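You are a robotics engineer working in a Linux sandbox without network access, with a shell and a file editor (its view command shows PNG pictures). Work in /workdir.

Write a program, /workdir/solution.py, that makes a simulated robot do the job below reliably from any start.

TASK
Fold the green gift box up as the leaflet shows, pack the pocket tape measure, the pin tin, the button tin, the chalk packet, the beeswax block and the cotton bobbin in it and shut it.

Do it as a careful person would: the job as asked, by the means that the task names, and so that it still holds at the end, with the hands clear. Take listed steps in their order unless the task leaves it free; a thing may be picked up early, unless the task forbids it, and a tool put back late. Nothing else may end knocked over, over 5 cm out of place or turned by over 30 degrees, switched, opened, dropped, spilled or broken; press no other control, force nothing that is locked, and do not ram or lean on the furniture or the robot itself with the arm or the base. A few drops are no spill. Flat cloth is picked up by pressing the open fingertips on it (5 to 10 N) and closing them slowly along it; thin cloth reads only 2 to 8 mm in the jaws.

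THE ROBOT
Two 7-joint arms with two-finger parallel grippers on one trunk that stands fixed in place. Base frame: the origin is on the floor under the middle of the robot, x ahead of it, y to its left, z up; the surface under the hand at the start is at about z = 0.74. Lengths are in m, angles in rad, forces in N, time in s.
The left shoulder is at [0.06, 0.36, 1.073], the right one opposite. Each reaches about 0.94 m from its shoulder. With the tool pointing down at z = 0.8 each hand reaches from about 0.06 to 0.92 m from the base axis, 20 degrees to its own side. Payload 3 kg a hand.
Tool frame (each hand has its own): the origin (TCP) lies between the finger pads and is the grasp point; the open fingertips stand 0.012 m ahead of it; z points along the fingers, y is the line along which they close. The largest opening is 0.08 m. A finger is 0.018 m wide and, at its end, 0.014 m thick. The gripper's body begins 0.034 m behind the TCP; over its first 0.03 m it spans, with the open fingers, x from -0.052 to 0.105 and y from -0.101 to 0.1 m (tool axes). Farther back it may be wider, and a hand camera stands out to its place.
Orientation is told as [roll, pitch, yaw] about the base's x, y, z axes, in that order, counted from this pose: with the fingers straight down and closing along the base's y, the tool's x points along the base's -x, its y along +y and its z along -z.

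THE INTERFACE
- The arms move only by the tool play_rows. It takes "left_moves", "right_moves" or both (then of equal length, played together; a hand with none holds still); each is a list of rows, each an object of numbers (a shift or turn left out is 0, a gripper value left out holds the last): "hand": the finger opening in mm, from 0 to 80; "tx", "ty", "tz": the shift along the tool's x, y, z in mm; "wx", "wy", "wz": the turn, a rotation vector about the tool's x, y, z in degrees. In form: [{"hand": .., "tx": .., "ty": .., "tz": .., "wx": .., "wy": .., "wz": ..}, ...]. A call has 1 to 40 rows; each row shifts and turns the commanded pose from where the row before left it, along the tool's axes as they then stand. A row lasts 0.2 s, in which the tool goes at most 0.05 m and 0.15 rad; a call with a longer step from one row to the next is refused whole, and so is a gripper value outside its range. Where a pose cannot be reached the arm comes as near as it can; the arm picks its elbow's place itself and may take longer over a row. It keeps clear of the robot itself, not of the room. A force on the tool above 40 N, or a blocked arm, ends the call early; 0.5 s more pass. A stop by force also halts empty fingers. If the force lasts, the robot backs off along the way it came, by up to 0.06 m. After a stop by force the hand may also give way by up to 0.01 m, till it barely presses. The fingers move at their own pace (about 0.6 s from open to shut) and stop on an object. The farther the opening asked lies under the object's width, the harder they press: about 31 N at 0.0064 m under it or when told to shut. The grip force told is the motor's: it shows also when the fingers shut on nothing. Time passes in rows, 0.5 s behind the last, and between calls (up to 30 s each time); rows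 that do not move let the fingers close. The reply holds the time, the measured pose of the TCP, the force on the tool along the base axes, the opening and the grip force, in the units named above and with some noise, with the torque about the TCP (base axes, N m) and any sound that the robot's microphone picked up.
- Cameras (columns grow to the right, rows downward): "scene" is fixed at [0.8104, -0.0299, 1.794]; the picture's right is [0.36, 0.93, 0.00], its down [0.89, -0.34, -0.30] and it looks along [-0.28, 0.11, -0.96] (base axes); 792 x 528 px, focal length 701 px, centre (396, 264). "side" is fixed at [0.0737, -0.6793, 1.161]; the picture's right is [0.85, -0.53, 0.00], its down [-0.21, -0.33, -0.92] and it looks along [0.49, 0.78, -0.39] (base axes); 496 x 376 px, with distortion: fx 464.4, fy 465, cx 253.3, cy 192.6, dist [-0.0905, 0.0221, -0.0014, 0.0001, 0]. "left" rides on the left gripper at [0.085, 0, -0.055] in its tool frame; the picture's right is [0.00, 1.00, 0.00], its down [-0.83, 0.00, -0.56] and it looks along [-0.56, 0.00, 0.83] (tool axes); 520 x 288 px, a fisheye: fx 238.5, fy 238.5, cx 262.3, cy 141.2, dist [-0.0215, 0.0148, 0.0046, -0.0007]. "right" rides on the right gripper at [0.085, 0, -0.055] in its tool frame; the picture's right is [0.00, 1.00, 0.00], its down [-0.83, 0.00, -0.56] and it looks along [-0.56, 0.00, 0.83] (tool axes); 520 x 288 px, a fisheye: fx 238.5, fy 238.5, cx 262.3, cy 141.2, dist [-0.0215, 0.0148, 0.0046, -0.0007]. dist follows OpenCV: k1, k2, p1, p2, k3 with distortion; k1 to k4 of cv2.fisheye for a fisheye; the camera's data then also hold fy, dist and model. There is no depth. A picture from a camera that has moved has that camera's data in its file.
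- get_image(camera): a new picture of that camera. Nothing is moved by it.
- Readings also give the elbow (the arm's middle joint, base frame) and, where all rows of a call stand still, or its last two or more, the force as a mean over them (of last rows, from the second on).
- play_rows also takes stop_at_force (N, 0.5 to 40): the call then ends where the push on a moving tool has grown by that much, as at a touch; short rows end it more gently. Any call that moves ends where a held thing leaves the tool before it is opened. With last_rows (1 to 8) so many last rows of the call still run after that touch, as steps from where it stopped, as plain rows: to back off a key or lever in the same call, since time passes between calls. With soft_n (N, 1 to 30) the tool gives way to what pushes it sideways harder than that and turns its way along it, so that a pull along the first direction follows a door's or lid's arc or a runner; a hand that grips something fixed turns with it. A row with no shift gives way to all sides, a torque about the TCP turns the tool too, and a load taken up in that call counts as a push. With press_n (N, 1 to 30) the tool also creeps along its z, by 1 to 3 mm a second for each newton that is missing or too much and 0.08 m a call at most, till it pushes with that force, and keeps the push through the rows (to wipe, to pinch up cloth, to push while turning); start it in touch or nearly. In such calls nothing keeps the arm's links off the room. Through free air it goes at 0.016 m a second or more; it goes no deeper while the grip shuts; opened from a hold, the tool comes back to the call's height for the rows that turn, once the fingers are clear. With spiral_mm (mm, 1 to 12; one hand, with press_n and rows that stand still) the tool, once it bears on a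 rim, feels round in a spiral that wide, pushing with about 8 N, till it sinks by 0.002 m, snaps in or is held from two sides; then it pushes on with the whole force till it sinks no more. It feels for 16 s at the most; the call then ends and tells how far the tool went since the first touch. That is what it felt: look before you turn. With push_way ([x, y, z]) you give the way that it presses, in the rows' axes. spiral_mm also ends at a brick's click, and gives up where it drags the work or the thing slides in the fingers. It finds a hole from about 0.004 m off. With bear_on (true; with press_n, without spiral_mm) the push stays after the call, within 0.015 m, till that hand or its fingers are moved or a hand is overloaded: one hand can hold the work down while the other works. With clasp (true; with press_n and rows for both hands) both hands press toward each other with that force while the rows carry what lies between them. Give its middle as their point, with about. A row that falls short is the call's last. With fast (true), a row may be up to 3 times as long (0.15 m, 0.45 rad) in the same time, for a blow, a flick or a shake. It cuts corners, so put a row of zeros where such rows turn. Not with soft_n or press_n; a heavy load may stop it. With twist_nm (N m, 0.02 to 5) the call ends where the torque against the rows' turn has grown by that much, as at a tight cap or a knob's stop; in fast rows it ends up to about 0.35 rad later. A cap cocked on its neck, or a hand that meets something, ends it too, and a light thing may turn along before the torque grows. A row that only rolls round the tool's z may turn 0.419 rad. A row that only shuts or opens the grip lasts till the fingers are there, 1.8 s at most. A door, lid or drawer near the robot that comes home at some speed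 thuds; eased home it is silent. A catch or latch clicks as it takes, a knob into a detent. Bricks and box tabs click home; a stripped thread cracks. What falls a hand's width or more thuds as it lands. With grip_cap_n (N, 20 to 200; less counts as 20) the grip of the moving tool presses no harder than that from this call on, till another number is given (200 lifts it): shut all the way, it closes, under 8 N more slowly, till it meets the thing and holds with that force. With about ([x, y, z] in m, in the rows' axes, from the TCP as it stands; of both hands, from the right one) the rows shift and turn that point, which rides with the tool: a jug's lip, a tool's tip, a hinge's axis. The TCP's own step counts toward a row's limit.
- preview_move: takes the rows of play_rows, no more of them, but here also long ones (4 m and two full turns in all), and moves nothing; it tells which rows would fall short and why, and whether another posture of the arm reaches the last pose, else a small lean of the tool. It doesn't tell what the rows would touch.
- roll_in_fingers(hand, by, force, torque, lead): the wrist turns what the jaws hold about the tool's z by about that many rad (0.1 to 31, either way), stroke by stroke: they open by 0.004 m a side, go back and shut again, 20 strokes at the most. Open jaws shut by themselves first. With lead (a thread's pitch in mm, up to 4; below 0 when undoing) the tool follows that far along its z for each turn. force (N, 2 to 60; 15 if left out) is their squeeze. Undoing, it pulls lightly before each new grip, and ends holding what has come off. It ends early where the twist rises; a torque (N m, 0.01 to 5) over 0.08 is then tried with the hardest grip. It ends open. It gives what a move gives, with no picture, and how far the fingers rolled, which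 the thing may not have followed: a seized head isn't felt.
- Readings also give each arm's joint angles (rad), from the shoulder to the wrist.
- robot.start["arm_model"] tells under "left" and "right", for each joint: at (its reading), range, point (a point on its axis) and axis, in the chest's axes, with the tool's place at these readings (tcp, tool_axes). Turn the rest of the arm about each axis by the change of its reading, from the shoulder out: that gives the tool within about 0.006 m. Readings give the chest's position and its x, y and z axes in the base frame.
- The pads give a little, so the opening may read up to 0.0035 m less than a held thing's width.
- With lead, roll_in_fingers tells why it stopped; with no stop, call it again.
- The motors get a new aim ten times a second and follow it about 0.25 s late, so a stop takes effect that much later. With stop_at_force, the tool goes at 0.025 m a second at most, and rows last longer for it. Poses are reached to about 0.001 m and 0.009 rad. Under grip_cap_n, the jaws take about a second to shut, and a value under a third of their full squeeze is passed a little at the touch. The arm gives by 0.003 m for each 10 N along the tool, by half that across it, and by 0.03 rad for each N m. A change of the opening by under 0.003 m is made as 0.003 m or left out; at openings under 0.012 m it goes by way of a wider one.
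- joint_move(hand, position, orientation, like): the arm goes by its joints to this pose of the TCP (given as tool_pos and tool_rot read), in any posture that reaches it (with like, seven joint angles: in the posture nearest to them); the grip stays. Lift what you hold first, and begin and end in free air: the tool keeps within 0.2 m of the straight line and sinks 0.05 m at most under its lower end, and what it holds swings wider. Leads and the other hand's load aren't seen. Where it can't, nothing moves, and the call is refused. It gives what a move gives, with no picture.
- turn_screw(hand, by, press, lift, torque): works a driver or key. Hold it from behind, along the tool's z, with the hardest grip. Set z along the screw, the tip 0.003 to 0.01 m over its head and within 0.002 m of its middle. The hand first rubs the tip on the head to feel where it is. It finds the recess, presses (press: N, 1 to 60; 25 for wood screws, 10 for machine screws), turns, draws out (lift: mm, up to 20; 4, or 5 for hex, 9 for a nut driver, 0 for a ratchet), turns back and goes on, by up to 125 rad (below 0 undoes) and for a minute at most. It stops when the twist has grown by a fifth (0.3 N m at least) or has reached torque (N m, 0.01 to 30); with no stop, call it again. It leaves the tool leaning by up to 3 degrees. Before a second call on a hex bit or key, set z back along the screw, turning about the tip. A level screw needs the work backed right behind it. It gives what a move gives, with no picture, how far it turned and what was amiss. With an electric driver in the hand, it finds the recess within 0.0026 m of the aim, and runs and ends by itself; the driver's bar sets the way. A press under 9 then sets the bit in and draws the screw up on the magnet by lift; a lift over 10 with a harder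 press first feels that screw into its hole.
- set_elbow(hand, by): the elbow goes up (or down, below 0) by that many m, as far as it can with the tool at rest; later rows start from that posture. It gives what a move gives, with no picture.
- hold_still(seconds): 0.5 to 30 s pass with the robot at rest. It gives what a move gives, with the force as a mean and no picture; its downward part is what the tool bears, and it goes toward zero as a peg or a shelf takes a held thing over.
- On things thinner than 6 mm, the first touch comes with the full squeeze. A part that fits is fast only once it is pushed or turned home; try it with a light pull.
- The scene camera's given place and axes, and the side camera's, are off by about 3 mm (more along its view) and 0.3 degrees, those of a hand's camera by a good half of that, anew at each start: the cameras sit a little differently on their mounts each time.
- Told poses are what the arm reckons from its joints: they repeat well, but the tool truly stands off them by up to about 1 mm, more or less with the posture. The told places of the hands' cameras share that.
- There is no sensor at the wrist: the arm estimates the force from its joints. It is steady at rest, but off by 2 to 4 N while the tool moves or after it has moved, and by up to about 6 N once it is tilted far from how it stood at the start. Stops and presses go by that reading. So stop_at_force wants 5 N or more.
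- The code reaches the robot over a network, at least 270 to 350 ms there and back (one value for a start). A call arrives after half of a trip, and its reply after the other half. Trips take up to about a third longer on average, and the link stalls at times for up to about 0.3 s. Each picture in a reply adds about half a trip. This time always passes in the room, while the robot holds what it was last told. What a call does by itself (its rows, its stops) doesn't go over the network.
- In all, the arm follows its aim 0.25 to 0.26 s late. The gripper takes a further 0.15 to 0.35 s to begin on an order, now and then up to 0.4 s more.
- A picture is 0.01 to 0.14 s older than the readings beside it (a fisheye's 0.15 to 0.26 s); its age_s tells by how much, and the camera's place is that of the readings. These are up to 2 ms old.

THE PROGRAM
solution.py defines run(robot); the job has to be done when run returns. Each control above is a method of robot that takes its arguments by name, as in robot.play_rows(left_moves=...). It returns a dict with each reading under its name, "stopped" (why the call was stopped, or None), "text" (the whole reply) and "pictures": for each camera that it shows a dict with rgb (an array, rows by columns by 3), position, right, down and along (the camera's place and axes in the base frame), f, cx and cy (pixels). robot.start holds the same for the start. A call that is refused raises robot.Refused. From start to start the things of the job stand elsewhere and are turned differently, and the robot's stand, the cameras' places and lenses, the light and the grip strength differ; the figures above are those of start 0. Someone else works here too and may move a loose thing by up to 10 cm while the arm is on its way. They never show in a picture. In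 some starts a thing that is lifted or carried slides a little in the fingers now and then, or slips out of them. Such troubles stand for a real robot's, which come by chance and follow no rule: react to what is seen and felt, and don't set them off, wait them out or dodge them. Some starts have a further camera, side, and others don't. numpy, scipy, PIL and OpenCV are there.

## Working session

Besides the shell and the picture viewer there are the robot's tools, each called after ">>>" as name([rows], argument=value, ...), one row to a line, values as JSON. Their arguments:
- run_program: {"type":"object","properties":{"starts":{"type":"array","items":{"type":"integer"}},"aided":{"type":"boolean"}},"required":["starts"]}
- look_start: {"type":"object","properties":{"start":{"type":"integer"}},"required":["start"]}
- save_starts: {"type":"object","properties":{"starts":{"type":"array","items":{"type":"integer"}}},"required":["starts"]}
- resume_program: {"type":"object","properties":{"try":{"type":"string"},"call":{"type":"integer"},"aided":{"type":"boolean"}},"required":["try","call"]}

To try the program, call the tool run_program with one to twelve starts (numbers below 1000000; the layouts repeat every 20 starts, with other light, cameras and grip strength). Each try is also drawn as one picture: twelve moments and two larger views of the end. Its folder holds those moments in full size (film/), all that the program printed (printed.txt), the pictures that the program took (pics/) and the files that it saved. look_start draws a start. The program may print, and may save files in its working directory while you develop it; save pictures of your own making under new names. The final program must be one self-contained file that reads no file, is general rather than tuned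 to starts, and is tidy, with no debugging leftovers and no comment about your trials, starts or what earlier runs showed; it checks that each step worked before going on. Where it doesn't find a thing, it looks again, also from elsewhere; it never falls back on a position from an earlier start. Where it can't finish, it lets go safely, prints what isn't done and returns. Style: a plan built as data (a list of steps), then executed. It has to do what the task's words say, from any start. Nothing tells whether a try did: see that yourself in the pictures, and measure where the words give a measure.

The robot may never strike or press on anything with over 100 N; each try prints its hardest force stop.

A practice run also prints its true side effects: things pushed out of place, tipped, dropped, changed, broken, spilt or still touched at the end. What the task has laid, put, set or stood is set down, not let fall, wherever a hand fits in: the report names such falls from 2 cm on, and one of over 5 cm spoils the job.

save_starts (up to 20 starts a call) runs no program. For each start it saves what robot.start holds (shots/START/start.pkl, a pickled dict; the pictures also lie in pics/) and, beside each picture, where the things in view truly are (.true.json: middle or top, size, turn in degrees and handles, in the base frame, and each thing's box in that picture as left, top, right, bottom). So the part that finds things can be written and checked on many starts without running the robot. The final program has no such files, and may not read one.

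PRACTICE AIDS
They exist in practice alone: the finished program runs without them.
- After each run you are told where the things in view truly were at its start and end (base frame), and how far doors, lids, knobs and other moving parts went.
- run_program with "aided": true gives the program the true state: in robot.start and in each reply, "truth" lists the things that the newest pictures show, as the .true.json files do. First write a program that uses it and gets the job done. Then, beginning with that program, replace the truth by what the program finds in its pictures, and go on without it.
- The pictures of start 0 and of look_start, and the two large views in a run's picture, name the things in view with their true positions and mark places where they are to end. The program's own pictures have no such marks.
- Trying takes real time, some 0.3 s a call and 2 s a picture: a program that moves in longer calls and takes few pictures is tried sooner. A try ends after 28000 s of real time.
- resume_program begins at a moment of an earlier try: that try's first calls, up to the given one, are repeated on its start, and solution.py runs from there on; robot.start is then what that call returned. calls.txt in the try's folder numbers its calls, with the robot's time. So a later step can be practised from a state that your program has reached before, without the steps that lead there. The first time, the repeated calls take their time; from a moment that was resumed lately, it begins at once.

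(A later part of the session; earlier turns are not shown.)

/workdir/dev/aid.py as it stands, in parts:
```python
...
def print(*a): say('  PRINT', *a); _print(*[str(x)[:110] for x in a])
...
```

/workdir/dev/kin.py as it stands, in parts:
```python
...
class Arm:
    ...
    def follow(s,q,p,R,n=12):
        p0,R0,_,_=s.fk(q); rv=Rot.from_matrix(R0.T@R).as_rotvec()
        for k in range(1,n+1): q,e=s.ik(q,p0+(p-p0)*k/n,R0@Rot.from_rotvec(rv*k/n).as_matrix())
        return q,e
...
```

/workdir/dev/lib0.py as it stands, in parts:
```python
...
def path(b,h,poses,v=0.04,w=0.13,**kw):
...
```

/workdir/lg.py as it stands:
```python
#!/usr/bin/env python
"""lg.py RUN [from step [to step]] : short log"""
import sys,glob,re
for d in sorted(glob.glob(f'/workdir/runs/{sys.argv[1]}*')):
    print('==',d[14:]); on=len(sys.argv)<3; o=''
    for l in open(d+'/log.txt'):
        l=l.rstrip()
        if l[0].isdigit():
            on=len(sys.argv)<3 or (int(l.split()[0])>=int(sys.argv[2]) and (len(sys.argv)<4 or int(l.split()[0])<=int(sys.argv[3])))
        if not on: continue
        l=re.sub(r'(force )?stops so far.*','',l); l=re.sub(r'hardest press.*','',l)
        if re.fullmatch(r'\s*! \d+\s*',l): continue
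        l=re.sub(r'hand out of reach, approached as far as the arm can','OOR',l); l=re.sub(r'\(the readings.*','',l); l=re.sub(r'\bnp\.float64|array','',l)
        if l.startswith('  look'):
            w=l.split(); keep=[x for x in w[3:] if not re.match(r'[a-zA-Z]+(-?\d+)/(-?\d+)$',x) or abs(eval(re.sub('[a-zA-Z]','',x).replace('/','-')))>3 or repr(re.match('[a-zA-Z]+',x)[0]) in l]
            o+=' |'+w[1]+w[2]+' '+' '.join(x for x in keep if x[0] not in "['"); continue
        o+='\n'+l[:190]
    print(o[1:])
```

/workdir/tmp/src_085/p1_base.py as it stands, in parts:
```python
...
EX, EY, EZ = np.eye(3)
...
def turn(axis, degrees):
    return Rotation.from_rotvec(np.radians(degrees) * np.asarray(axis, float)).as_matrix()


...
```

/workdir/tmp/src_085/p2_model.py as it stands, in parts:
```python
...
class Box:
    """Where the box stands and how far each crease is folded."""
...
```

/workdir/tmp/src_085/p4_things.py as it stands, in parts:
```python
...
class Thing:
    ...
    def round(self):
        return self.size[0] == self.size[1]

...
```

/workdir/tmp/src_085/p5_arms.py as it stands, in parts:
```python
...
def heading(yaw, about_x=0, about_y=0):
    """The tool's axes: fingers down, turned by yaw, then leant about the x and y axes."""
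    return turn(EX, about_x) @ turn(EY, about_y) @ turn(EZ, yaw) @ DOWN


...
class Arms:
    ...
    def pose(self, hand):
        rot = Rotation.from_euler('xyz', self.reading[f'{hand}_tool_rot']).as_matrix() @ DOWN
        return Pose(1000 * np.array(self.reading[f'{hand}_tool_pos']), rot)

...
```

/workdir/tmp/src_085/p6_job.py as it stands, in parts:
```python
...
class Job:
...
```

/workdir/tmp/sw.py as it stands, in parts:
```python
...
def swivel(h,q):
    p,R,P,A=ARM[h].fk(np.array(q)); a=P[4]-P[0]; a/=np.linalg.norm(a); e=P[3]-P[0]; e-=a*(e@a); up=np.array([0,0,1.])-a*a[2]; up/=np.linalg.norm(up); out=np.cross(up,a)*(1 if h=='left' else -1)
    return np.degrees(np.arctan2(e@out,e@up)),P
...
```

View /workdir/runs/085_start226/film.png

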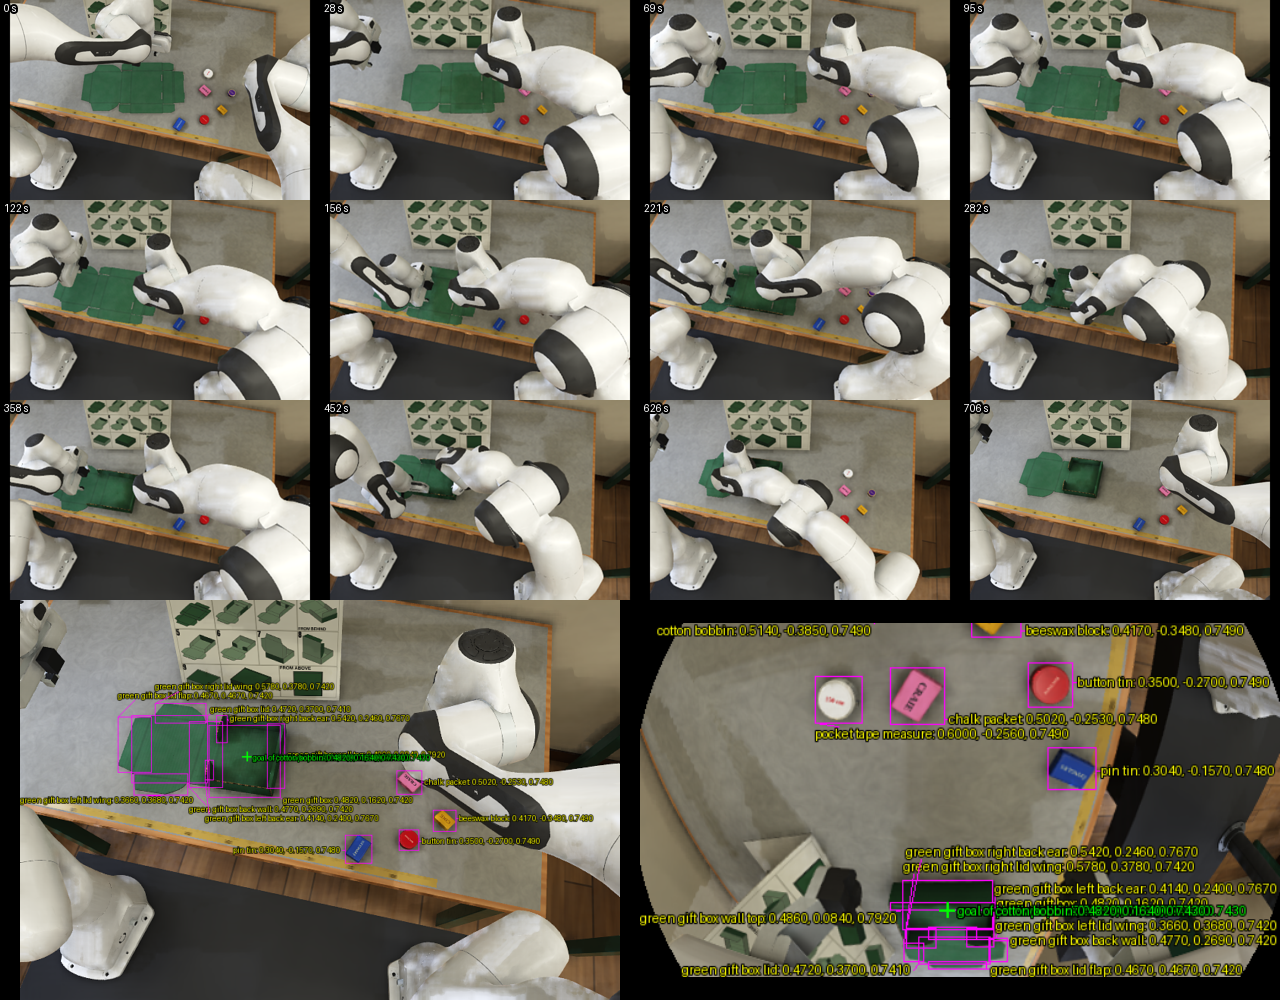

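```bash
cd /workdir && tr() { awk -v a=$2 -v b=$3 '$1>=a && $1<=b' runs/085_start$1/trace.txt | sed -E 's/(ns|fs|nfe|ffe|nbe|fbe|F|T|I)[0-9]+ //g; s/R\[.* J/J/'; echo; }; tr 236 213 230; tr 227 166 181; tr 228 199 214; tr 222 161 177; tr 231 146 162; grep -h "left OOR\|reach" runs/085_start226/log.txt | head -3
```

```text
214 t535 487,201 L[-6,169,190]F-0,-0,-0w0e1 J1.38,-0.80,-1.44,2.55,-0.98,1.02,-0.89/0.10,0.76,0.68,2.09,-0.17,0.11,-0.84
215 t537 487,201 L[-6,169,190]F-0,-1,0w0e1 J1.38,-0.80,-1.44,2.55,-0.98,1.02,-0.89/-0.04,0.59,0.86,2.13,-0.11,0.26,-0.82
216 t540 487,201 L[-0,420,200]F-0,0,0w0e1 J1.15,-0.91,-1.59,2.28,-1.05,1.16,-1.42/-0.04,0.59,0.86,2.13,-0.11,0.26,-0.83
217 t542 487,201 L[0,420,200]F0,-0,0w0e1 J1.15,-0.91,-1.59,2.28,-1.05,1.16,-1.42/0.74,0.97,0.46,0.98,-0.40,1.27,-0.42
219 t545 487,201 L[-1,420,199]F0,-1,0w0e0 J1.15,-0.91,-1.59,2.28,-1.05,1.16,-1.42/0.79,1.39,0.47,0.78,-0.37,0.78,-0.50
220 t547 488,202 L[-1,420,200]F0,-1,0w0e0 J1.15,-0.91,-1.59,2.28,-1.05,1.16,-1.42/0.80,1.41,0.47,0.75,-0.37,0.79,-0.50
221 t548 488,203 L[-1,419,200]F0,-1,0w0e1 J1.15,-0.91,-1.59,2.28,-1.05,1.16,-1.42/0.80,1.42,0.47,0.73,-0.36,0.79,-0.51
222 t549 488,203 L[-1,419,200]F-0,-1,0w0e1 J1.15,-0.91,-1.59,2.28,-1.05,1.16,-1.42/0.80,1.42,0.47,0.72,-0.36,0.79,-0.51
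223 t550 489,203 L[-1,419,200]F-0,-1,0w0e1 J1.15,-0.91,-1.59,2.28,-1.05,1.16,-1.42/0.81,1.42,0.47,0.71,-0.36,0.80,-0.51
224 t552 489,203 L[-1,419,200]F-0,-1,0w0e1 J1.15,-0.91,-1.59,2.28,-1.05,1.16,-1.42/0.81,1.42,0.47,0.72,-0.36,0.80,-0.51
225 t554 489,204 L[0,330,190]F-0,-1,1w0e0 J1.20,-0.88,-1.54,2.41,-1.05,1.10,-1.24/0.81,1.43,0.47,0.72,-0.36,0.80,-0.51
227 t559 489,204 L[-151,254,86]F0,0,0w0e0 J0.89,-0.72,-1.73,2.88,-0.94,0.63,-1.48/0.81,1.43,0.47,0.71,-0.36,0.80,-0.51
228 t562 489,204 L[-150,251,17]F-0,-0,1w0e1 J0.61,0.40,-0.59,2.79,1.50,0.22,-3.03/0.81,1.43,0.47,0.70,-0.36,0.80,-0.51
229 t565 489,204 L[-145,251,13]F-1,-0,0w0e9 J0.58,0.42,-0.56,2.77,1.51,0.22,-3.04/0.81,1.43,0.47,0.71,-0.36,0.80,-0.51
230 t566 489,204 L[-145,251,13]F-0,-0,-0w0e73 J0.58,0.42,-0.56,2.77,1.51,0.22,-3.04/0.81,1.43,0.47,0.71,-0.36,0.80,-0.51

167 t428 514,132 L[-1,171,190]F-0,0,-2w0e0 J1.62,-0.91,-1.49,2.49,-1.07,1.10,-0.60/-0.25,0.87,0.87,2.11,-0.50,0.26,-0.83
168 t429 514,132 L[-1,171,190]F-1,0,-1w0e1 J1.62,-0.91,-1.49,2.49,-1.07,1.10,-0.60/-0.41,0.74,1.08,2.15,-0.41,0.40,-0.83
169 t432 514,132 L[2,421,199]F-1,0,-2w0e2 J1.13,-1.03,-1.48,2.41,-1.13,1.24,-1.14/-0.41,0.74,1.08,2.15,-0.41,0.40,-0.83
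170 t434 514,132 L[1,420,199]F-1,-1,-2w0e1 J1.13,-1.03,-1.48,2.42,-1.13,1.24,-1.13/0.42,0.85,0.72,1.34,-0.57,1.17,-0.47
172 t437 514,132 L[-1,420,199]F-1,-1,-2w0e1 J1.13,-1.03,-1.48,2.42,-1.13,1.24,-1.13/0.48,1.24,0.67,1.24,-0.64,0.65,-0.49
173 t439 515,132 L[-1,420,200]F-1,-1,-2w0e1 J1.13,-1.03,-1.48,2.42,-1.13,1.24,-1.13/0.48,1.25,0.67,1.23,-0.64,0.64,-0.49
174 t440 515,132 L[-1,420,200]F-1,-1,-2w0e1 J1.13,-1.03,-1.48,2.42,-1.13,1.24,-1.13/0.48,1.25,0.67,1.23,-0.64,0.65,-0.49
175 t441 515,132 L[-1,420,200]F-1,-1,-2w0e1 J1.13,-1.03,-1.48,2.42,-1.13,1.24,-1.13/0.48,1.25,0.67,1.23,-0.64,0.65,-0.49
176 t442 515,132 L[-1,420,200]F-1,-1,-2w0e2 J1.13,-1.03,-1.48,2.42,-1.13,1.24,-1.13/0.48,1.25,0.67,1.23,-0.63,0.65,-0.50
177 t444 515,132 L[-1,329,191]F-1,-0,-1w0e2 J1.26,-1.00,-1.47,2.49,-1.13,1.19,-0.94/0.48,1.25,0.67,1.23,-0.63,0.65,-0.50
179 t450 515,133 L[-151,255,87]F-1,-0,-1w0e1 J0.30,-0.11,-0.36,3.00,0.88,0.36,-2.40/0.48,1.25,0.67,1.22,-0.63,0.65,-0.50
180 t453 516,132 L[-149,249,17]F-2,-1,-1w0e1 J-0.13,0.30,0.32,2.92,0.93,-0.10,-2.24/0.48,1.25,0.67,1.23,-0.63,0.65,-0.50
181 t454 516,132 L[-150,250,17]F-1,0,-2w0e1 J-0.13,0.30,0.32,2.92,0.93,-0.10,-2.24/0.46,1.23,0.70,1.24,-0.66,0.66,-0.48

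200 t509 474,126 L[-9,169,190]F-1,1,1w0e0 J1.58,-0.93,-1.44,2.55,-1.08,1.11,-0.71/-1.65,-0.60,2.42,2.18,1.62,0.66,-2.03
201 t510 474,126 L[-8,169,190]F-1,1,-0w0e0 J1.58,-0.93,-1.44,2.55,-1.08,1.11,-0.71/-1.54,-0.37,2.29,2.25,1.31,0.61,-1.80
202 t513 474,126 L[1,421,199]F-2,-0,2w0e2 J1.22,-1.04,-1.52,2.34,-1.14,1.25,-1.27/-1.54,-0.37,2.29,2.25,1.32,0.62,-1.80
203 t516 474,126 L[1,420,199]F-1,1,1w0e0 J1.22,-1.04,-1.51,2.34,-1.14,1.25,-1.27/-1.55,-0.87,2.23,1.44,0.71,1.18,-0.92
205 t519 474,126 L[2,421,199]F-2,1,1w0e0 J1.22,-1.04,-1.51,2.34,-1.14,1.25,-1.27/-1.69,-1.18,2.48,1.32,1.16,0.75,-1.15
206 t521 474,127 L[2,420,200]F-2,1,1w0e1 J1.22,-1.04,-1.51,2.34,-1.14,1.25,-1.27/-1.70,-1.18,2.48,1.31,1.17,0.74,-1.15
207 t522 474,127 L[2,420,200]F-2,2,1w0e1 J1.22,-1.04,-1.51,2.34,-1.14,1.25,-1.27/-1.70,-1.19,2.48,1.31,1.17,0.74,-1.15
208 t523 474,127 L[2,420,200]F-2,1,1w0e1 J1.22,-1.04,-1.51,2.34,-1.14,1.25,-1.27/-1.70,-1.19,2.48,1.31,1.17,0.74,-1.15
209 t524 474,127 L[1,420,200]F-2,1,1w0e1 J1.22,-1.04,-1.51,2.34,-1.14,1.25,-1.27/-1.70,-1.19,2.48,1.31,1.17,0.74,-1.15
210 t527 474,127 L[-1,329,190]F-1,0,2w0e1 J1.30,-1.02,-1.49,2.47,-1.15,1.19,-1.07/-1.70,-1.19,2.48,1.31,1.17,0.74,-1.15
212 t532 474,127 L[-151,254,86]F-2,1,1w0e1 J1.04,-0.49,-1.62,2.99,-0.65,0.39,-1.56/-1.70,-1.19,2.48,1.31,1.17,0.75,-1.15
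213 t534 474,127 L[-149,251,34]F-2,-0,0w0e17 J2.54,-0.21,-2.84,3.00,-0.48,-0.03,-1.48/-1.70,-1.19,2.48,1.31,1.17,0.75,-1.15
214 t536 474,127 L[-149,251,46]F-2,1,1w0e1 J2.26,-0.15,-2.56,3.02,-0.45,0.02,-1.50/-1.70,-1.19,2.48,1.31,1.17,0.75,-1.15

162 t407 492,126 L[-7,170,189]F2,-1,-0w0e0 J1.60,-0.87,-1.47,2.52,-1.04,1.07,-0.70/-0.17,0.74,0.79,2.25,-0.34,0.09,-0.81
163 t409 492,126 L[-7,170,189]F2,-0,0w0e0 J1.60,-0.87,-1.47,2.52,-1.04,1.07,-0.70/-0.39,0.59,1.06,2.30,-0.27,0.26,-0.81
164 t412 492,126 L[1,420,200]F1,-0,-0w0e1 J1.22,-0.99,-1.52,2.35,-1.10,1.20,-1.25/-0.40,0.60,1.07,2.30,-0.27,0.26,-0.81
165 t414 492,126 L[0,420,199]F0,0,0w0e1 J1.21,-0.99,-1.52,2.35,-1.10,1.20,-1.25/0.45,0.78,0.65,1.42,-0.49,1.11,-0.36
167 t417 492,126 L[1,421,199]F-0,0,0w0e1 J1.21,-0.99,-1.52,2.35,-1.10,1.20,-1.25/0.51,1.18,0.59,1.31,-0.58,0.57,-0.37
168 t418 492,127 L[1,420,200]F-0,0,0w0e1 J1.22,-0.99,-1.52,2.35,-1.10,1.20,-1.25/0.52,1.18,0.58,1.31,-0.58,0.57,-0.37
169 t420 492,127 L[1,420,200]F-0,0,0w0e1 J1.21,-0.99,-1.52,2.35,-1.10,1.20,-1.25/0.52,1.18,0.58,1.31,-0.58,0.56,-0.37
170 t421 492,127 L[1,420,200]F-0,0,0w0e1 J1.21,-0.99,-1.52,2.35,-1.10,1.20,-1.25/0.52,1.18,0.58,1.31,-0.58,0.57,-0.37
171 t422 492,127 L[1,420,200]F0,0,0w0e1 J1.21,-0.99,-1.52,2.35,-1.10,1.20,-1.25/0.52,1.18,0.58,1.31,-0.58,0.57,-0.37
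172 t424 492,127 L[-1,330,191]F-0,0,-0w0e1 J1.31,-0.96,-1.50,2.46,-1.10,1.15,-1.06/0.52,1.18,0.58,1.31,-0.58,0.57,-0.37
174 t428 492,127 L[-151,254,86]F1,0,2w0e0 J1.08,-0.50,-1.66,2.98,-0.69,0.38,-1.47/0.52,1.18,0.58,1.31,-0.58,0.57,-0.37
175 t432 492,127 L[-148,250,16]F2,-2,0w0e1 J0.92,0.41,-0.62,2.80,1.58,0.24,-2.85/0.52,1.18,0.58,1.30,-0.58,0.57,-0.37
176 t434 492,127 L[-148,251,13]F-0,-1,2w0e11 J0.92,0.43,-0.62,2.79,1.59,0.24,-2.84/0.52,1.18,0.58,1.31,-0.58,0.56,-0.37
177 t435 492,126 L[-147,251,12]F-1,-2,1w0e1 J0.92,0.43,-0.62,2.79,1.59,0.24,-2.85/0.50,1.19,0.60,1.31,-0.61,0.57,-0.36

147 t378 509,96 L[-9,170,190]F-1,-1,-1w0e0 J1.72,-0.90,-1.50,2.46,-1.07,1.10,-0.59/-0.15,0.67,0.78,2.26,0.15,0.13,-1.30
148 t380 509,96 L[-9,170,190]F-2,-2,-1w0e1 J1.73,-0.90,-1.50,2.46,-1.07,1.10,-0.59/-0.29,0.45,0.95,2.29,0.28,0.31,-1.29
149 t383 509,96 L[1,420,199]F-3,-0,-1w0e2 J1.27,-1.03,-1.51,2.36,-1.13,1.23,-1.14/-0.30,0.45,0.95,2.29,0.28,0.31,-1.29
150 t385 509,96 L[1,420,199]F-1,-1,-0w0e0 J1.27,-1.03,-1.51,2.36,-1.13,1.23,-1.14/0.52,0.67,0.47,1.51,-0.33,1.04,-0.50
152 t388 509,96 L[-1,420,199]F-2,-1,-1w0e0 J1.27,-1.03,-1.51,2.36,-1.13,1.23,-1.14/0.55,1.07,0.45,1.42,-0.34,0.50,-0.56
153 t390 510,97 L[-1,420,199]F-2,-1,-1w0e0 J1.27,-1.03,-1.51,2.36,-1.13,1.23,-1.14/0.55,1.08,0.44,1.41,-0.34,0.49,-0.56
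154 t391 510,97 L[-1,420,199]F-2,-1,-1w0e1 J1.27,-1.03,-1.51,2.36,-1.13,1.23,-1.14/0.56,1.08,0.44,1.41,-0.34,0.49,-0.56
155 t392 510,97 L[-1,420,199]F-2,-1,-1w0e1 J1.27,-1.03,-1.51,2.36,-1.13,1.23,-1.14/0.56,1.08,0.44,1.41,-0.34,0.50,-0.56
156 t393 510,97 L[-1,420,199]F-2,-1,-1w0e1 J1.27,-1.03,-1.51,2.36,-1.13,1.23,-1.14/0.55,1.08,0.44,1.41,-0.34,0.49,-0.56
157 t395 510,97 L[-1,330,191]F-1,-1,-2w0e2 J1.40,-1.00,-1.50,2.44,-1.13,1.18,-0.95/0.56,1.08,0.44,1.41,-0.34,0.49,-0.56
159 t401 510,97 L[-150,253,86]F-0,-2,-2w0e1 J0.60,-0.07,-0.58,2.95,0.87,0.37,-2.39/0.55,1.08,0.44,1.41,-0.34,0.49,-0.56
160 t404 510,97 L[-149,251,18]F-0,-0,-2w0e1 J0.06,0.30,0.19,2.89,0.85,-0.07,-2.19/0.55,1.08,0.44,1.41,-0.34,0.49,-0.56
161 t405 510,97 L[-149,251,15]F-2,-3,-3w0e13 J0.04,0.31,0.20,2.88,0.85,-0.08,-2.19/0.55,1.08,0.44,1.41,-0.34,0.49,-0.56
162 t406 510,97 L[-149,251,15]F-2,-3,-3w0e0 J0.04,0.31,0.20,2.88,0.85,-0.08,-2.19/0.55,1.06,0.45,1.42,-0.33,0.50,-0.56

1 slide the blank within reach call 18 t35 466,37,12
9 slide the near wing within reach call 132 t349 399,161,2
  ! 156  left hand out of reach, approached as far as the arm can: row 14 (row 14: the arm would meet the other arm; short by 0.004 m and 0.017 rad)
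```

```bash
cd /workdir && ./lg.py 085 23 | cut -c1-300; ./lg.py 085_start237 15 22 | cut -c1-300; tr() { awk -v a=$2 -v b=$3 '$1>=a && $1<=b' runs/085_start$1/trace.txt | sed -E 's/(ns|fs|nfe|ffe|nbe|fbe|F|T|I)[0-9]+ //g; s/ J.*//'; echo; }; tr 222 390 413; tr 230 396 412;  tr 223 432 449
```

```text
== 085_start222
23 shut the lid call 386 t918 494,130,0 |389r d-0.2,-1.1,0.1 T82/87 I98/92 fl47/53
  ! 407 stopped in row 6 (left hand): the force on the tool changed by as much as was asked; the commanded pose now lies on the row's line, as far along as th |413r d-0.1,-0.6,-0.4 T82/87 I98/92 fl88/57
  PRINT done
== 085_start223
23 shut the lid call 422 t1015 522,167,0 |425r d-1.9,2.6,-0.2 T82/87 I98/92 fl46/52 |449r d-1.5,1.5,0.0 T82/87 I98/92 L90/94 B91/87
  PRINT done
== 085_start224
23 shut the lid call 306 t755 510,114,-5 |309r d0.4,0.9,0.0 fl40/52
  ! 320 stopped in row 7 (left hand): the force on the tool passed its limit at 40 N
  PRINT shut the lid: stopped in row 7 (left hand): the force on the tool passed its limit at 40 N  |331r d1.1,1.6,0.2 fl40/53 |355r d1.2,0.6,0.1 I98/94 L91/94
  PRINT done
== 085_start226

== 085_start227

== 085_start228

== 085_start230
23 shut the lid call 385 t953 479,195,-2 |388r d0.8,1.9,-0.6 T82/89 I98/90
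  ! 406 stopped in row 6 (left hand): the force on the tool changed by as much as was asked; the commanded pose now lies on the row's line, as far along as th |412r d0.4,1.6,-1.2 T82/89 I98/90 fl88/57
  PRINT done
== 085_start231

== 085_start233
23 shut the lid call 383 t907 535,147,-4 |386r d-0.0,-1.2,-0.3 I98/94 fl43/50 |410r d0.6,-1.5,-0.2 T82/86 I98/93 L91/94
  PRINT done
== 085_start236

== 085_start237
23 shut the lid call 481 t1148 455,116,-2 |484r d-1.2,0.7,-0.0 T82/94 I98/85 fl19/54
  ! 491  left OOR: row 33 (row 33: the arm would meet the other arm; short by 0.003 m and 0.017 rad) |508r d-2.1,-0.8,-0.2 T82/94 I98/85 L90/94 nw95/90
  PRINT done
== 085_start238
23 shut the lid call 334 t836 505,189,-1 |337r d0.3,-1.5,0.2 fl26/52 |362r d0.3,-1.1,-0.1 L92/94
  PRINT done
== 085_start237
15 start the flap call 278 t681 459,214,-2 |286l d0.2,-0.8,0.2 nbe79/84 fbe78/84 fl22/25
16 raise the back wall call 286 t707 459,213,-2 |291r d-1.1,0.3,-0.0 |296l d-0.6,0.6,0.0
  ! 300 stopped in row 3 (right hand): the force on the tool passed its limit at 40 N
  PRINT raise the back wall: stopped in row 3 (right hand): the force on the tool passed its limit at 40 N  |310r d-0.7,1.3,0.3 T82/88 I98/91 |316l d-0.2,-1.5,0.1 nbe80/84 T82/88 I98/91 |330l d1.0,2.1,0.6 nbe80/84 T82/91 I98/88
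  ! 335 stopped in row 3 (left hand): the force on the tool passed its limit at 40 N
  PRINT raise the back wall: stopped in row 3 (left hand): the force on the tool passed its limit at 40 N  |345r d-1.0,1.2,0.3 T82/91 I98/88 |351l d0.1,-0.8,0.3 T82/91 I98/88 |365l d1.9,-3.7,0.6 ns86/90 T82/94 I98/85 fl19/54
17 pack the pocket tape measure call 365 t909 460,112,-1 |369r d-1.3,1.1,0.4 T82/94 I98/85 fl19/54
  thing pocket tape measure [ 712. -114.] m0.13 (([ 713., -113.,  749.]), 0, -79) |385r d-2.2,0.8,0.3 F86/90 T82/94 I98/85 fl19/54
18 pack the pin tin call 385 t949 456,117,-2
  thing pin tin [596.  62.] m0.10 (([597.,  62., 748.]), 0, 0)
  thing pin tin [625.  86.] m0.10 (([625.,  85., 748.]), 0, 1) |411r d-1.7,-0.6,0.5 T82/94 I98/85 fl19/54
19 pack the button tin call 411 t1003 454,115,-2
  thing button tin [ 535. -145.] m0.05 (([ 535., -146.,  749.]), 0, -73) |427r d-1.6,1.2,0.5 T82/94 I98/85 fl19/54
20 pack the chalk packet call 427 t1035 454,117,-1
  thing chalk packet [635. -50.] m0.14 (([636., -50., 748.]), 0, 0) |443r d-2.6,1.2,0.5 T82/94 I98/85 fl19/54
21 pack the beeswax block call 443 t1068 454,117,-2
  thing beeswax block [720. 155.] m0.13 (([721., 155., 749.]), 0, -1)
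  ! 451 stopped in row 5 (right hand): the force on the tool changed by as much as was asked; the commanded pose now lies on the row's line, as far along as t
  thing beeswax block [624.  86.] m0.08 (([625.,  85., 749.]), 0, 0) |467r d-1.8,1.1,0.1 T82/94 I98/85 fl19/54
22 pack the cotton bobbin call 467 t1118 454,116,-2
  thing cotton bobbin [683.  23.] m0.10 (([683.,  24., 749.]), 0, -18)
  ! 476 stopped in row 5 (right hand): the force on the tool changed by as much as was asked; the commanded pose now lies on the row's line, as far along as t |481r d-1.4,1.4,0.1 T82/94 I98/85 fl19/54
390 t926 494,131 L[-1,420,200]F-0,1,-1w0e1 R[-0,-78,70]F-0,-0,1w80e1
391 t927 494,131 L[-1,420,200]F-0,1,-1w0e1 R[-0,-77,68]F-3,-2,8w80e3
392 t928 494,131 L[-1,420,200]F0,1,-1w0e1 R[-0,-77,68]F-4,-2,11w80e5
393 t929 494,131 L[-1,420,200]F0,1,-1w0e1 R[-0,-77,68]F-4,-2,14w80e7
394 t933 494,131 fl53 L[-1,339,212]F-0,1,-0w0e1 R[-0,-77,68]F-5,-2,13w80e7
395 t935 494,131 L4 nw91 fl53 B42 L[-0,247,97]F-1,1,-0w0e1 R[-0,-77,68]F-4,-1,13w80e7
396 t942 494,131 L34 fw90 fl53 B91 L[1,26,164]F-0,2,0w0e1 R[0,-77,68]F-5,-1,13w80e7
397 t946 494,130 B90 L34 nw91 fw90 fl53 L[0,26,165]F-0,1,2w0e1 R[-1,-227,88]F-1,0,0w80e1
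398 t950 494,124 L66 nw91 fw90 fl53 B90 L[1,-20,109]F0,-0,1w0e2 R[-1,-227,88]F-1,0,0w80e1
399 t955 493,113 B89 L65 nw91 fw90 L[1,64,79]F-1,-1,2w80e1 R[-1,-227,88]F-2,0,0w80e1
400 t958 492,106 B90 L58 nw91 fw90 L[1,56,70]F1,1,1w80e1 R[-1,-227,88]F-1,0,0w80e1
401 t961 494,104 B88 L58 fl75 L[2,57,71]F2,3,5w80e3 R[-1,-110,106]F-2,-4,-1w17e2
402 t965 497,102 B86 L62 fl121 L[1,57,70]F1,3,4w80e2 R[-0,-80,85]F-0,-3,-0w0e2
403 t967 496,102 B87 L63 fl124 L[2,55,70]F-1,2,6w80e3 R[-0,-81,79]F-0,-2,-1w0e1
404 t968 496,102 B88 L65 fl127 L[2,53,70]F-1,2,11w80e5 R[-0,-81,72]F1,-2,-4w0e1
405 t970 496,102 B88 L65 fl93 L[2,53,70]F-1,3,11w80e5 R[0,-105,76]F2,-3,-3w0e1
406 t972 496,102 B89 L69 nw91 fw90 fl60 L[1,53,66]F-0,-0,1w80e1 R[-1,-214,135]F-0,1,-0w0e1
407 t974 496,100 B90 L84 nw91 fw90 L[2,47,62]F-1,1,4w80e5 R[-1,-214,135]F-1,1,0w0e1
408 t976 496,101 B90 L84 nw91 fw90 L[2,48,61]F2,-1,4w80e1 R[-1,-214,135]F-1,1,0w0e0
409 t978 496,101 B85 L70 nw91 fw90 fl57 L[1,59,80]F1,-0,0w80e2 R[-1,-214,135]F-1,1,-0w0e0
410 t979 496,100 L46 nw91 fw90 fl57 B50 L[3,60,240]F-0,-2,-1w80e3 R[-1,-214,134]F0,1,-0w0e0
411 t983 496,100 fl57 L[-1,422,196]F-0,-0,-1w0e4 R[-1,-214,135]F-1,1,-0w0e0
412 t986 496,100 nw91 fl57 L[-1,422,196]F-0,0,-1w0e0 R[-0,-130,200]F-1,-0,0w0e0

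396 t983 478,193 B90 L34 nw91 fw92 fl53 L[-0,25,165]F-1,-1,1w0e2 R[-0,-226,88]F-2,0,-1w80e1
397 t988 478,188 L66 nw91 fw92 fl53 B90 L[0,-20,109]F1,-1,1w0e2 R[0,-226,88]F-2,0,-1w80e1
398 t993 477,182 B90 L65 nw91 fw92 L[0,63,79]F-2,-2,2w80e1 R[0,-226,88]F-2,0,1w80e1
399 t996 477,174 B90 L60 nw91 fw92 L[0,55,70]F-2,-1,2w80e1 R[0,-226,88]F-1,1,1w80e1
400 t998 479,172 B88 L59 fl76 L[2,57,72]F0,4,8w80e3 R[-1,-111,106]F-4,-4,-2w31e2
401 t1002 482,169 B85 L63 fl123 L[1,56,71]F0,1,3w80e2 R[-0,-79,85]F-3,-1,0w0e1
402 t1004 482,169 B86 L65 fl125 L[1,55,70]F0,2,8w80e3 R[0,-80,79]F-2,-1,-2w0e1
403 t1006 482,169 B87 L67 fl128 L[1,53,70]F-1,0,12w80e5 R[-0,-81,72]F0,-1,-3w0e1
404 t1008 482,169 B87 L67 fl93 L[1,54,70]F-2,2,14w80e5 R[1,-105,77]F1,-1,-3w0e2
405 t1010 481,169 B88 L72 nw91 fw92 fl57 L[0,52,66]F-0,-2,1w80e1 R[-1,-214,135]F-1,1,-0w0e1
406 t1012 481,168 B90 L85 nw91 fw92 L[0,47,61]F-0,-4,4w80e5 R[-1,-214,135]F-1,1,1w0e1
407 t1014 481,168 B90 L86 nw91 fw92 L[0,47,62]F-0,-4,4w80e0 R[-1,-214,135]F-1,-0,1w0e0
408 t1016 481,168 B85 L72 nw91 fw92 fl57 L[-0,57,80]F0,-1,0w80e1 R[-1,-214,135]F-1,-0,1w0e0
409 t1018 482,168 L48 nw91 fw92 fl57 B50 L[0,58,240]F-1,-1,-0w80e1 R[-0,-214,135]F-1,1,1w0e1
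410 t1022 482,168 fl57 L[1,420,200]F1,-1,-1w0e1 R[-0,-214,135]F-1,0,1w0e0
411 t1024 482,168 nw91 fl57 L[1,420,199]F1,-1,0w0e1 R[0,-130,200]F-1,0,1w0e0

432 t1040 524,166 L34 nw91 fl52 B90 L[1,25,163]F-1,0,-3w0e1 R[1,-77,68]F-3,1,14w80e7
433 t1044 524,166 B90 L34 nw91 fw92 fl52 L[1,26,163]F0,0,-3w0e1 R[2,-227,89]F1,2,-1w80e1
434 t1048 524,161 L66 nw91 fw92 fl52 B90 L[1,-20,107]F-0,-1,-1w0e1 R[2,-227,89]F1,1,-0w80e1
435 t1054 524,154 B88 L68 nw91 fw92 L[0,64,78]F-1,-3,-1w80e1 R[2,-227,89]F-0,1,-1w80e1
436 t1056 524,150 B90 L63 nw91 fw92 L[1,56,68]F-0,1,-5w80e2 R[2,-228,89]F-1,1,-1w80e1
437 t1059 523,150 B89 L64 fl68 L[1,56,68]F0,1,-5w80e1 R[1,-110,107]F-0,-1,-1w45e1
438 t1063 518,168 B86 L75 fl94 L[1,57,68]F-0,1,-5w80e2 R[0,-80,86]F0,-4,-1w0e2
439 t1065 519,168 B86 L77 fl95 L[1,55,66]F-2,4,-4w80e2 R[1,-81,79]F1,-3,0w0e2
440 t1067 519,169 B86 L81 fl92 L[1,54,64]F-1,5,-1w80e2 R[0,-83,73]F-0,-2,0w0e2
441 t1069 519,167 B86 L81 fl92 L[1,52,64]F-1,1,-2w80e2 R[1,-105,76]F0,1,-2w0e1
442 t1071 519,167 B86 L81 nw90 fw91 L[1,52,64]F-0,1,-3w80e2 R[0,-215,135]F1,3,-2w0e1
443 t1073 519,166 B88 L94 nw90 fw91 L[1,47,56]F-0,1,0w80e1 R[1,-215,135]F1,2,-2w0e1
444 t1080 519,166 B88 L94 nw90 fw91 L[1,47,56]F-0,1,1w80e1 R[1,-215,135]F1,2,-2w0e1
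445 t1082 519,166 B88 L94 nw90 fw91 L[1,56,74]F2,1,-4w80e2 R[1,-215,135]F1,2,-1w0e1
446 t1083 519,166 B88 L94 fl85 L[1,56,235]F2,-0,-3w80e2 R[1,-215,135]F2,1,-2w0e1
447 t1087 519,166 L94 fl85 B87 L[0,420,198]F1,-1,-3w0e2 R[1,-215,135]F1,1,-2w0e1
448 t1090 519,166 L94 fw91 fl85 B87 L[0,420,198]F2,0,-4w0e1 R[1,-131,200]F2,-1,0w0e1
```

```bash
cd /workdir && ./lg.py 085 0 8 | grep -E "==|!|PRINT|FAILED" | cut -c1-220; echo; ./lg.py 085 17 22 | grep -E "==|!|PRINT|FAILED|none" | cut -c1-200
```

```text
== 085_start222
  ! 124  heard: click, click
== 085_start223
  ! 126  heard: click, click
== 085_start224
  ! 111  heard: click, click
== 085_start226
  ! 131  heard: click, click
== 085_start227
  ! 131  heard: click, click
== 085_start228
  ! 96 stopped in row 3 (left hand): the force on the tool passed its limit at 40 N
  ! 102  heard: click, click
== 085_start230
  ! 119 stopped in row 6 (right hand): the force on the tool passed its limit at 40 N
  ! 121  heard: click, click
== 085_start231
  ! 109  heard: click, click
== 085_start233
  ! 154  heard: click, click
== 085_start236
  ! 120 stopped in row 15 (left hand): the force on the tool passed its limit at 40 N |135r d-2.4,9.3,-0.0 T50/70
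  ! 144  heard: click, click
== 085_start237
  ! 109  heard: click, click
== 085_start238
  ! 132  heard: click, click

== 085_start222
  ! 381 stopped in row 5 (right hand): the force on the tool changed by as much as was asked; the commanded pose now lies on the row's line, as far along as t |386r d0.3,-0.8,0.2 F84/89 T82/87 I98/92 
== 085_start223
  ! 387 stopped in row 5 (right hand): the force on the tool changed by as much as was asked; the commanded pose now lies on the row's line, as far along as t |394r d-1.5,3.1,0.0 F83/89 T82/87 I98/92 
== 085_start224
  ! 223 stopped in row 5 (right hand): the force on the tool changed by as much as was asked; the commanded pose now lies on the row's line, as far along as t |230r d0.6,1.6,0.6 fl40/52
== 085_start226
== 085_start227
== 085_start228
== 085_start230
== 085_start231
== 085_start233
== 085_start236
== 085_start237
  ! 451 stopped in row 5 (right hand): the force on the tool changed by as much as was asked; the commanded pose now lies on the row's line, as far along as t
  ! 476 stopped in row 5 (right hand): the force on the tool changed by as much as was asked; the commanded pose now lies on the row's line, as far along as t |481r d-1.4,1.4,0.1 T82/94 I98/85 fl19/54
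== 085_start238
  ! 329 stopped in row 5 (right hand): the force on the tool changed by as much as was asked; the commanded pose now lies on the row's line, as far along as t |334r d1.2,-1.0,0.6 fl26/52
```

```bash
cd /workdir && cat > tmp/fam.py <<'E'
exec(open('tmp/lib.py').read())
sys.path.insert(0,'dev'); sys.path.insert(0,'tmp'); import kin, sw
A=sw.ARM['left']
def family(q,p,R,n=60,step=0.08):
    q,e=A.follow(np.array(q),p,R); out=[]
    for s in(1,-1):
        qq=q.copy(); last=None; part=[]
        for k in range(n):
            p0,R0,P,Ax=A.fk(qq); J=np.vstack([np.cross(Ax,p0-P).T,Ax.T]); v=np.linalg.svd(J)[2][-1]
            v*=(np.sign(v@last) if last is not None else s*np.sign(v[1])); last=v
            qq,e=A.ik(qq+step*v,p,R)
            if e>1e-3 or (qq<=A.rng[:,0]+1e-3).any() or (qq>=A.rng[:,1]-1e-3).any(): break
            part.append(qq.copy())
        out=out[::-1]+part
    return out
if __name__=='__main__':
  job=type('J',(),{})()
  for b in ((491,125,-1),(472,163,3),(505,113,-4)):
    job.box=Box(*b)
    for z,tilt in((75,18),(75,0),(0,0)):
        P=Job.pose(job,(-137,250,z),turn(-EX,tilt)@heading(-90),(0,-14,12)); print(b,z,tilt)
        for q in family((1.44,-1.3,-1.9,2.5,-1.4,1.1,-1.0),P.pos/1000,P.rot)[::8]:
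            s,Pt=sw.swivel('left',q); print('   ',round(s),q.round(2),(Pt[3]*1000).round())
E
python tmp/fam.py
```

```text
(491, 125, -1) 75 18
    0 [-0.05 -0.03 -0.03  2.9   0.82  0.43 -2.44] [ 133.  367. 1391.]
    1 [ 0.4  -0.03 -0.49  2.9   0.79  0.42 -2.43] [ 132.  372. 1391.]
    3 [ 0.84 -0.06 -0.94  2.91  0.74  0.4  -2.39] [ 130.  382. 1391.]
    9 [ 1.18 -0.15 -1.34  2.93  0.49  0.34 -2.22] [ 123.  419. 1388.]
    17 [ 1.23 -0.3  -1.54  2.95  0.01  0.3  -1.89] [ 108.  472. 1376.]
    26 [ 1.23 -0.44 -1.69  2.93 -0.49  0.34 -1.55] [  89.  523. 1355.]
    39 [ 1.19 -0.68 -1.77  2.88 -0.95  0.5  -1.23] [  57.  586. 1309.]
    60 [ 1.1  -1.05 -1.78  2.83 -1.28  0.82 -1.04] [   5.  649. 1215.]
    89 [ 1.   -1.54 -1.8   2.82 -1.52  1.28 -0.96] [ -44.  669. 1066.]
(491, 125, -1) 75 0
    -2 [-0.67 -0.07  0.68  2.99  0.2   0.21 -1.78] [ 126.  346. 1393.]
    -1 [-0.26 -0.05  0.22  2.99  0.06  0.21 -1.68] [ 126.  359. 1393.]
    1 [ 0.16 -0.06 -0.24  2.99 -0.06  0.21 -1.6 ] [ 125.  369. 1393.]
    2 [ 0.58 -0.07 -0.69  2.99 -0.2   0.21 -1.5 ] [ 124.  381. 1392.]
    5 [ 0.96 -0.1  -1.14  2.97 -0.42  0.23 -1.36] [ 123.  401. 1391.]
    12 [ 1.22 -0.21 -1.49  2.94 -0.77  0.3  -1.11] [ 117.  444. 1384.]
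    28 [ 1.27 -0.48 -1.64  2.89 -1.18  0.53 -0.84] [  94.  530. 1350.]
    52 [ 1.23 -0.9  -1.67  2.86 -1.44  0.9  -0.72] [  53.  625. 1263.]
    81 [ 1.17 -1.4  -1.7   2.85 -1.64  1.37 -0.71] [  13.  680. 1116.]
(491, 125, -1) 0 0
    7 [ 2.46 -0.37 -2.82  2.76 -1.37  0.12 -0.59] [ 223.  458. 1338.]
    19 [ 2.03 -0.48 -2.44  2.75 -1.52  0.31 -0.53] [ 198.  517. 1324.]
    38 [ 1.66 -0.73 -2.13  2.75 -1.65  0.6  -0.54] [ 151.  597. 1278.]
    62 [ 1.4  -1.11 -1.99  2.76 -1.78  1.   -0.6 ] [  84.  667. 1183.]
    92 [ 1.19 -1.58 -1.97  2.79 -1.95  1.45 -0.72] [  12.  681. 1037.]
(472, 163, 3) 75 18
    21 [ 0.9  -0.36 -1.44  3.03 -0.25  0.31 -1.78] [  61.  490. 1373.]
    30 [ 0.94 -0.52 -1.64  3.   -0.73  0.39 -1.46] [  32.  539. 1345.]
    48 [ 0.91 -0.81 -1.74  2.94 -1.14  0.63 -1.19] [ -21.  599. 1280.]
    75 [ 0.82 -1.28 -1.79  2.91 -1.42  1.06 -1.05] [ -90.  640. 1148.]
    101 [ 0.71 -1.71 -1.85  2.91 -1.6   1.48 -1.03] [-122.  623. 1007.]
(472, 163, 3) 75 0
    12 [ 0.75 -0.22 -1.18  3.03 -0.82  0.28 -1.14] [  85.  441. 1388.]
    25 [ 0.96 -0.42 -1.49  2.99 -1.17  0.46 -0.91] [  57.  509. 1364.]
    48 [ 0.99 -0.82 -1.61  2.96 -1.44  0.83 -0.78] [   2.  601. 1286.]
    77 [ 0.95 -1.32 -1.69  2.95 -1.64  1.3  -0.76] [ -53.  658. 1143.]
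(472, 163, 3) 0 0
    6 [ 2.34 -0.36 -2.85  2.8  -1.61  0.1  -0.44] [ 205.  476. 1341.]
    18 [ 1.89 -0.45 -2.45  2.81 -1.66  0.28 -0.47] [ 171.  528. 1330.]
    36 [ 1.5  -0.69 -2.14  2.83 -1.73  0.57 -0.53] [ 112.  600. 1289.]
    60 [ 1.22 -1.06 -2.01  2.85 -1.83  0.96 -0.62] [  30.  661. 1197.]
    90 [ 0.99 -1.52 -2.02  2.88 -1.99  1.41 -0.77] [ -53.  666. 1053.]
(505, 113, -4) 75 18
    1 [ 2.74 -0.03 -2.81  2.82  0.75  0.45 -2.41] [ 151.  370. 1387.]
    1 [ 2.29 -0.04 -2.36  2.82  0.72  0.44 -2.39] [ 150.  375. 1387.]
    4 [ 1.83 -0.07 -1.93  2.83  0.64  0.42 -2.34] [ 148.  389. 1386.]
    12 [ 1.52 -0.21 -1.7   2.86  0.29  0.35 -2.09] [ 138.  440. 1380.]
    21 [ 1.43 -0.37 -1.75  2.86 -0.21  0.34 -1.74] [ 123.  497. 1363.]
    32 [ 1.36 -0.56 -1.8   2.82 -0.7   0.43 -1.41] [ 100.  558. 1330.]
    50 [ 1.27 -0.88 -1.81  2.77 -1.1   0.67 -1.14] [  62.  627. 1260.]
    77 [ 1.17 -1.34 -1.78  2.74 -1.4   1.09 -0.99] [  11.  678. 1128.]
(505, 113, -4) 75 0
    0 [ 2.8  -0.   -2.83  2.91 -0.    0.23 -1.67] [ 143.  363. 1389.]
    0 [ 2.35 -0.   -2.38  2.91 -0.01  0.23 -1.67] [ 143.  364. 1389.]
    0 [ 1.89 -0.01 -1.93  2.91 -0.03  0.23 -1.65] [ 143.  365. 1389.]
    4 [ 1.57 -0.07 -1.68  2.9  -0.3   0.24 -1.47] [ 142.  392. 1388.]
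    14 [ 1.5  -0.24 -1.74  2.86 -0.79  0.34 -1.12] [ 135.  454. 1376.]
    31 [ 1.41 -0.55 -1.73  2.8  -1.19  0.59 -0.86] [ 113.  547. 1335.]
    56 [ 1.34 -0.97 -1.7   2.77 -1.45  0.97 -0.75] [  78.  639. 1242.]
    85 [ 1.27 -1.47 -1.7   2.77 -1.65  1.44 -0.74] [  44.  686. 1093.]
(505, 113, -4) 0 0
    7 [ 2.55 -0.38 -2.84  2.72 -1.17  0.12 -0.79] [ 233.  447. 1336.]
    18 [ 2.14 -0.49 -2.48  2.69 -1.39  0.3  -0.65] [ 214.  505. 1322.]
    36 [ 1.77 -0.72 -2.16  2.68 -1.56  0.58 -0.61] [ 176.  585. 1280.]
    60 [ 1.51 -1.09 -1.99  2.69 -1.72  0.96 -0.64] [ 118.  660. 1190.]
    89 [ 1.31 -1.56 -1.94  2.71 -1.9   1.41 -0.74] [  51.  685. 1047.]
```

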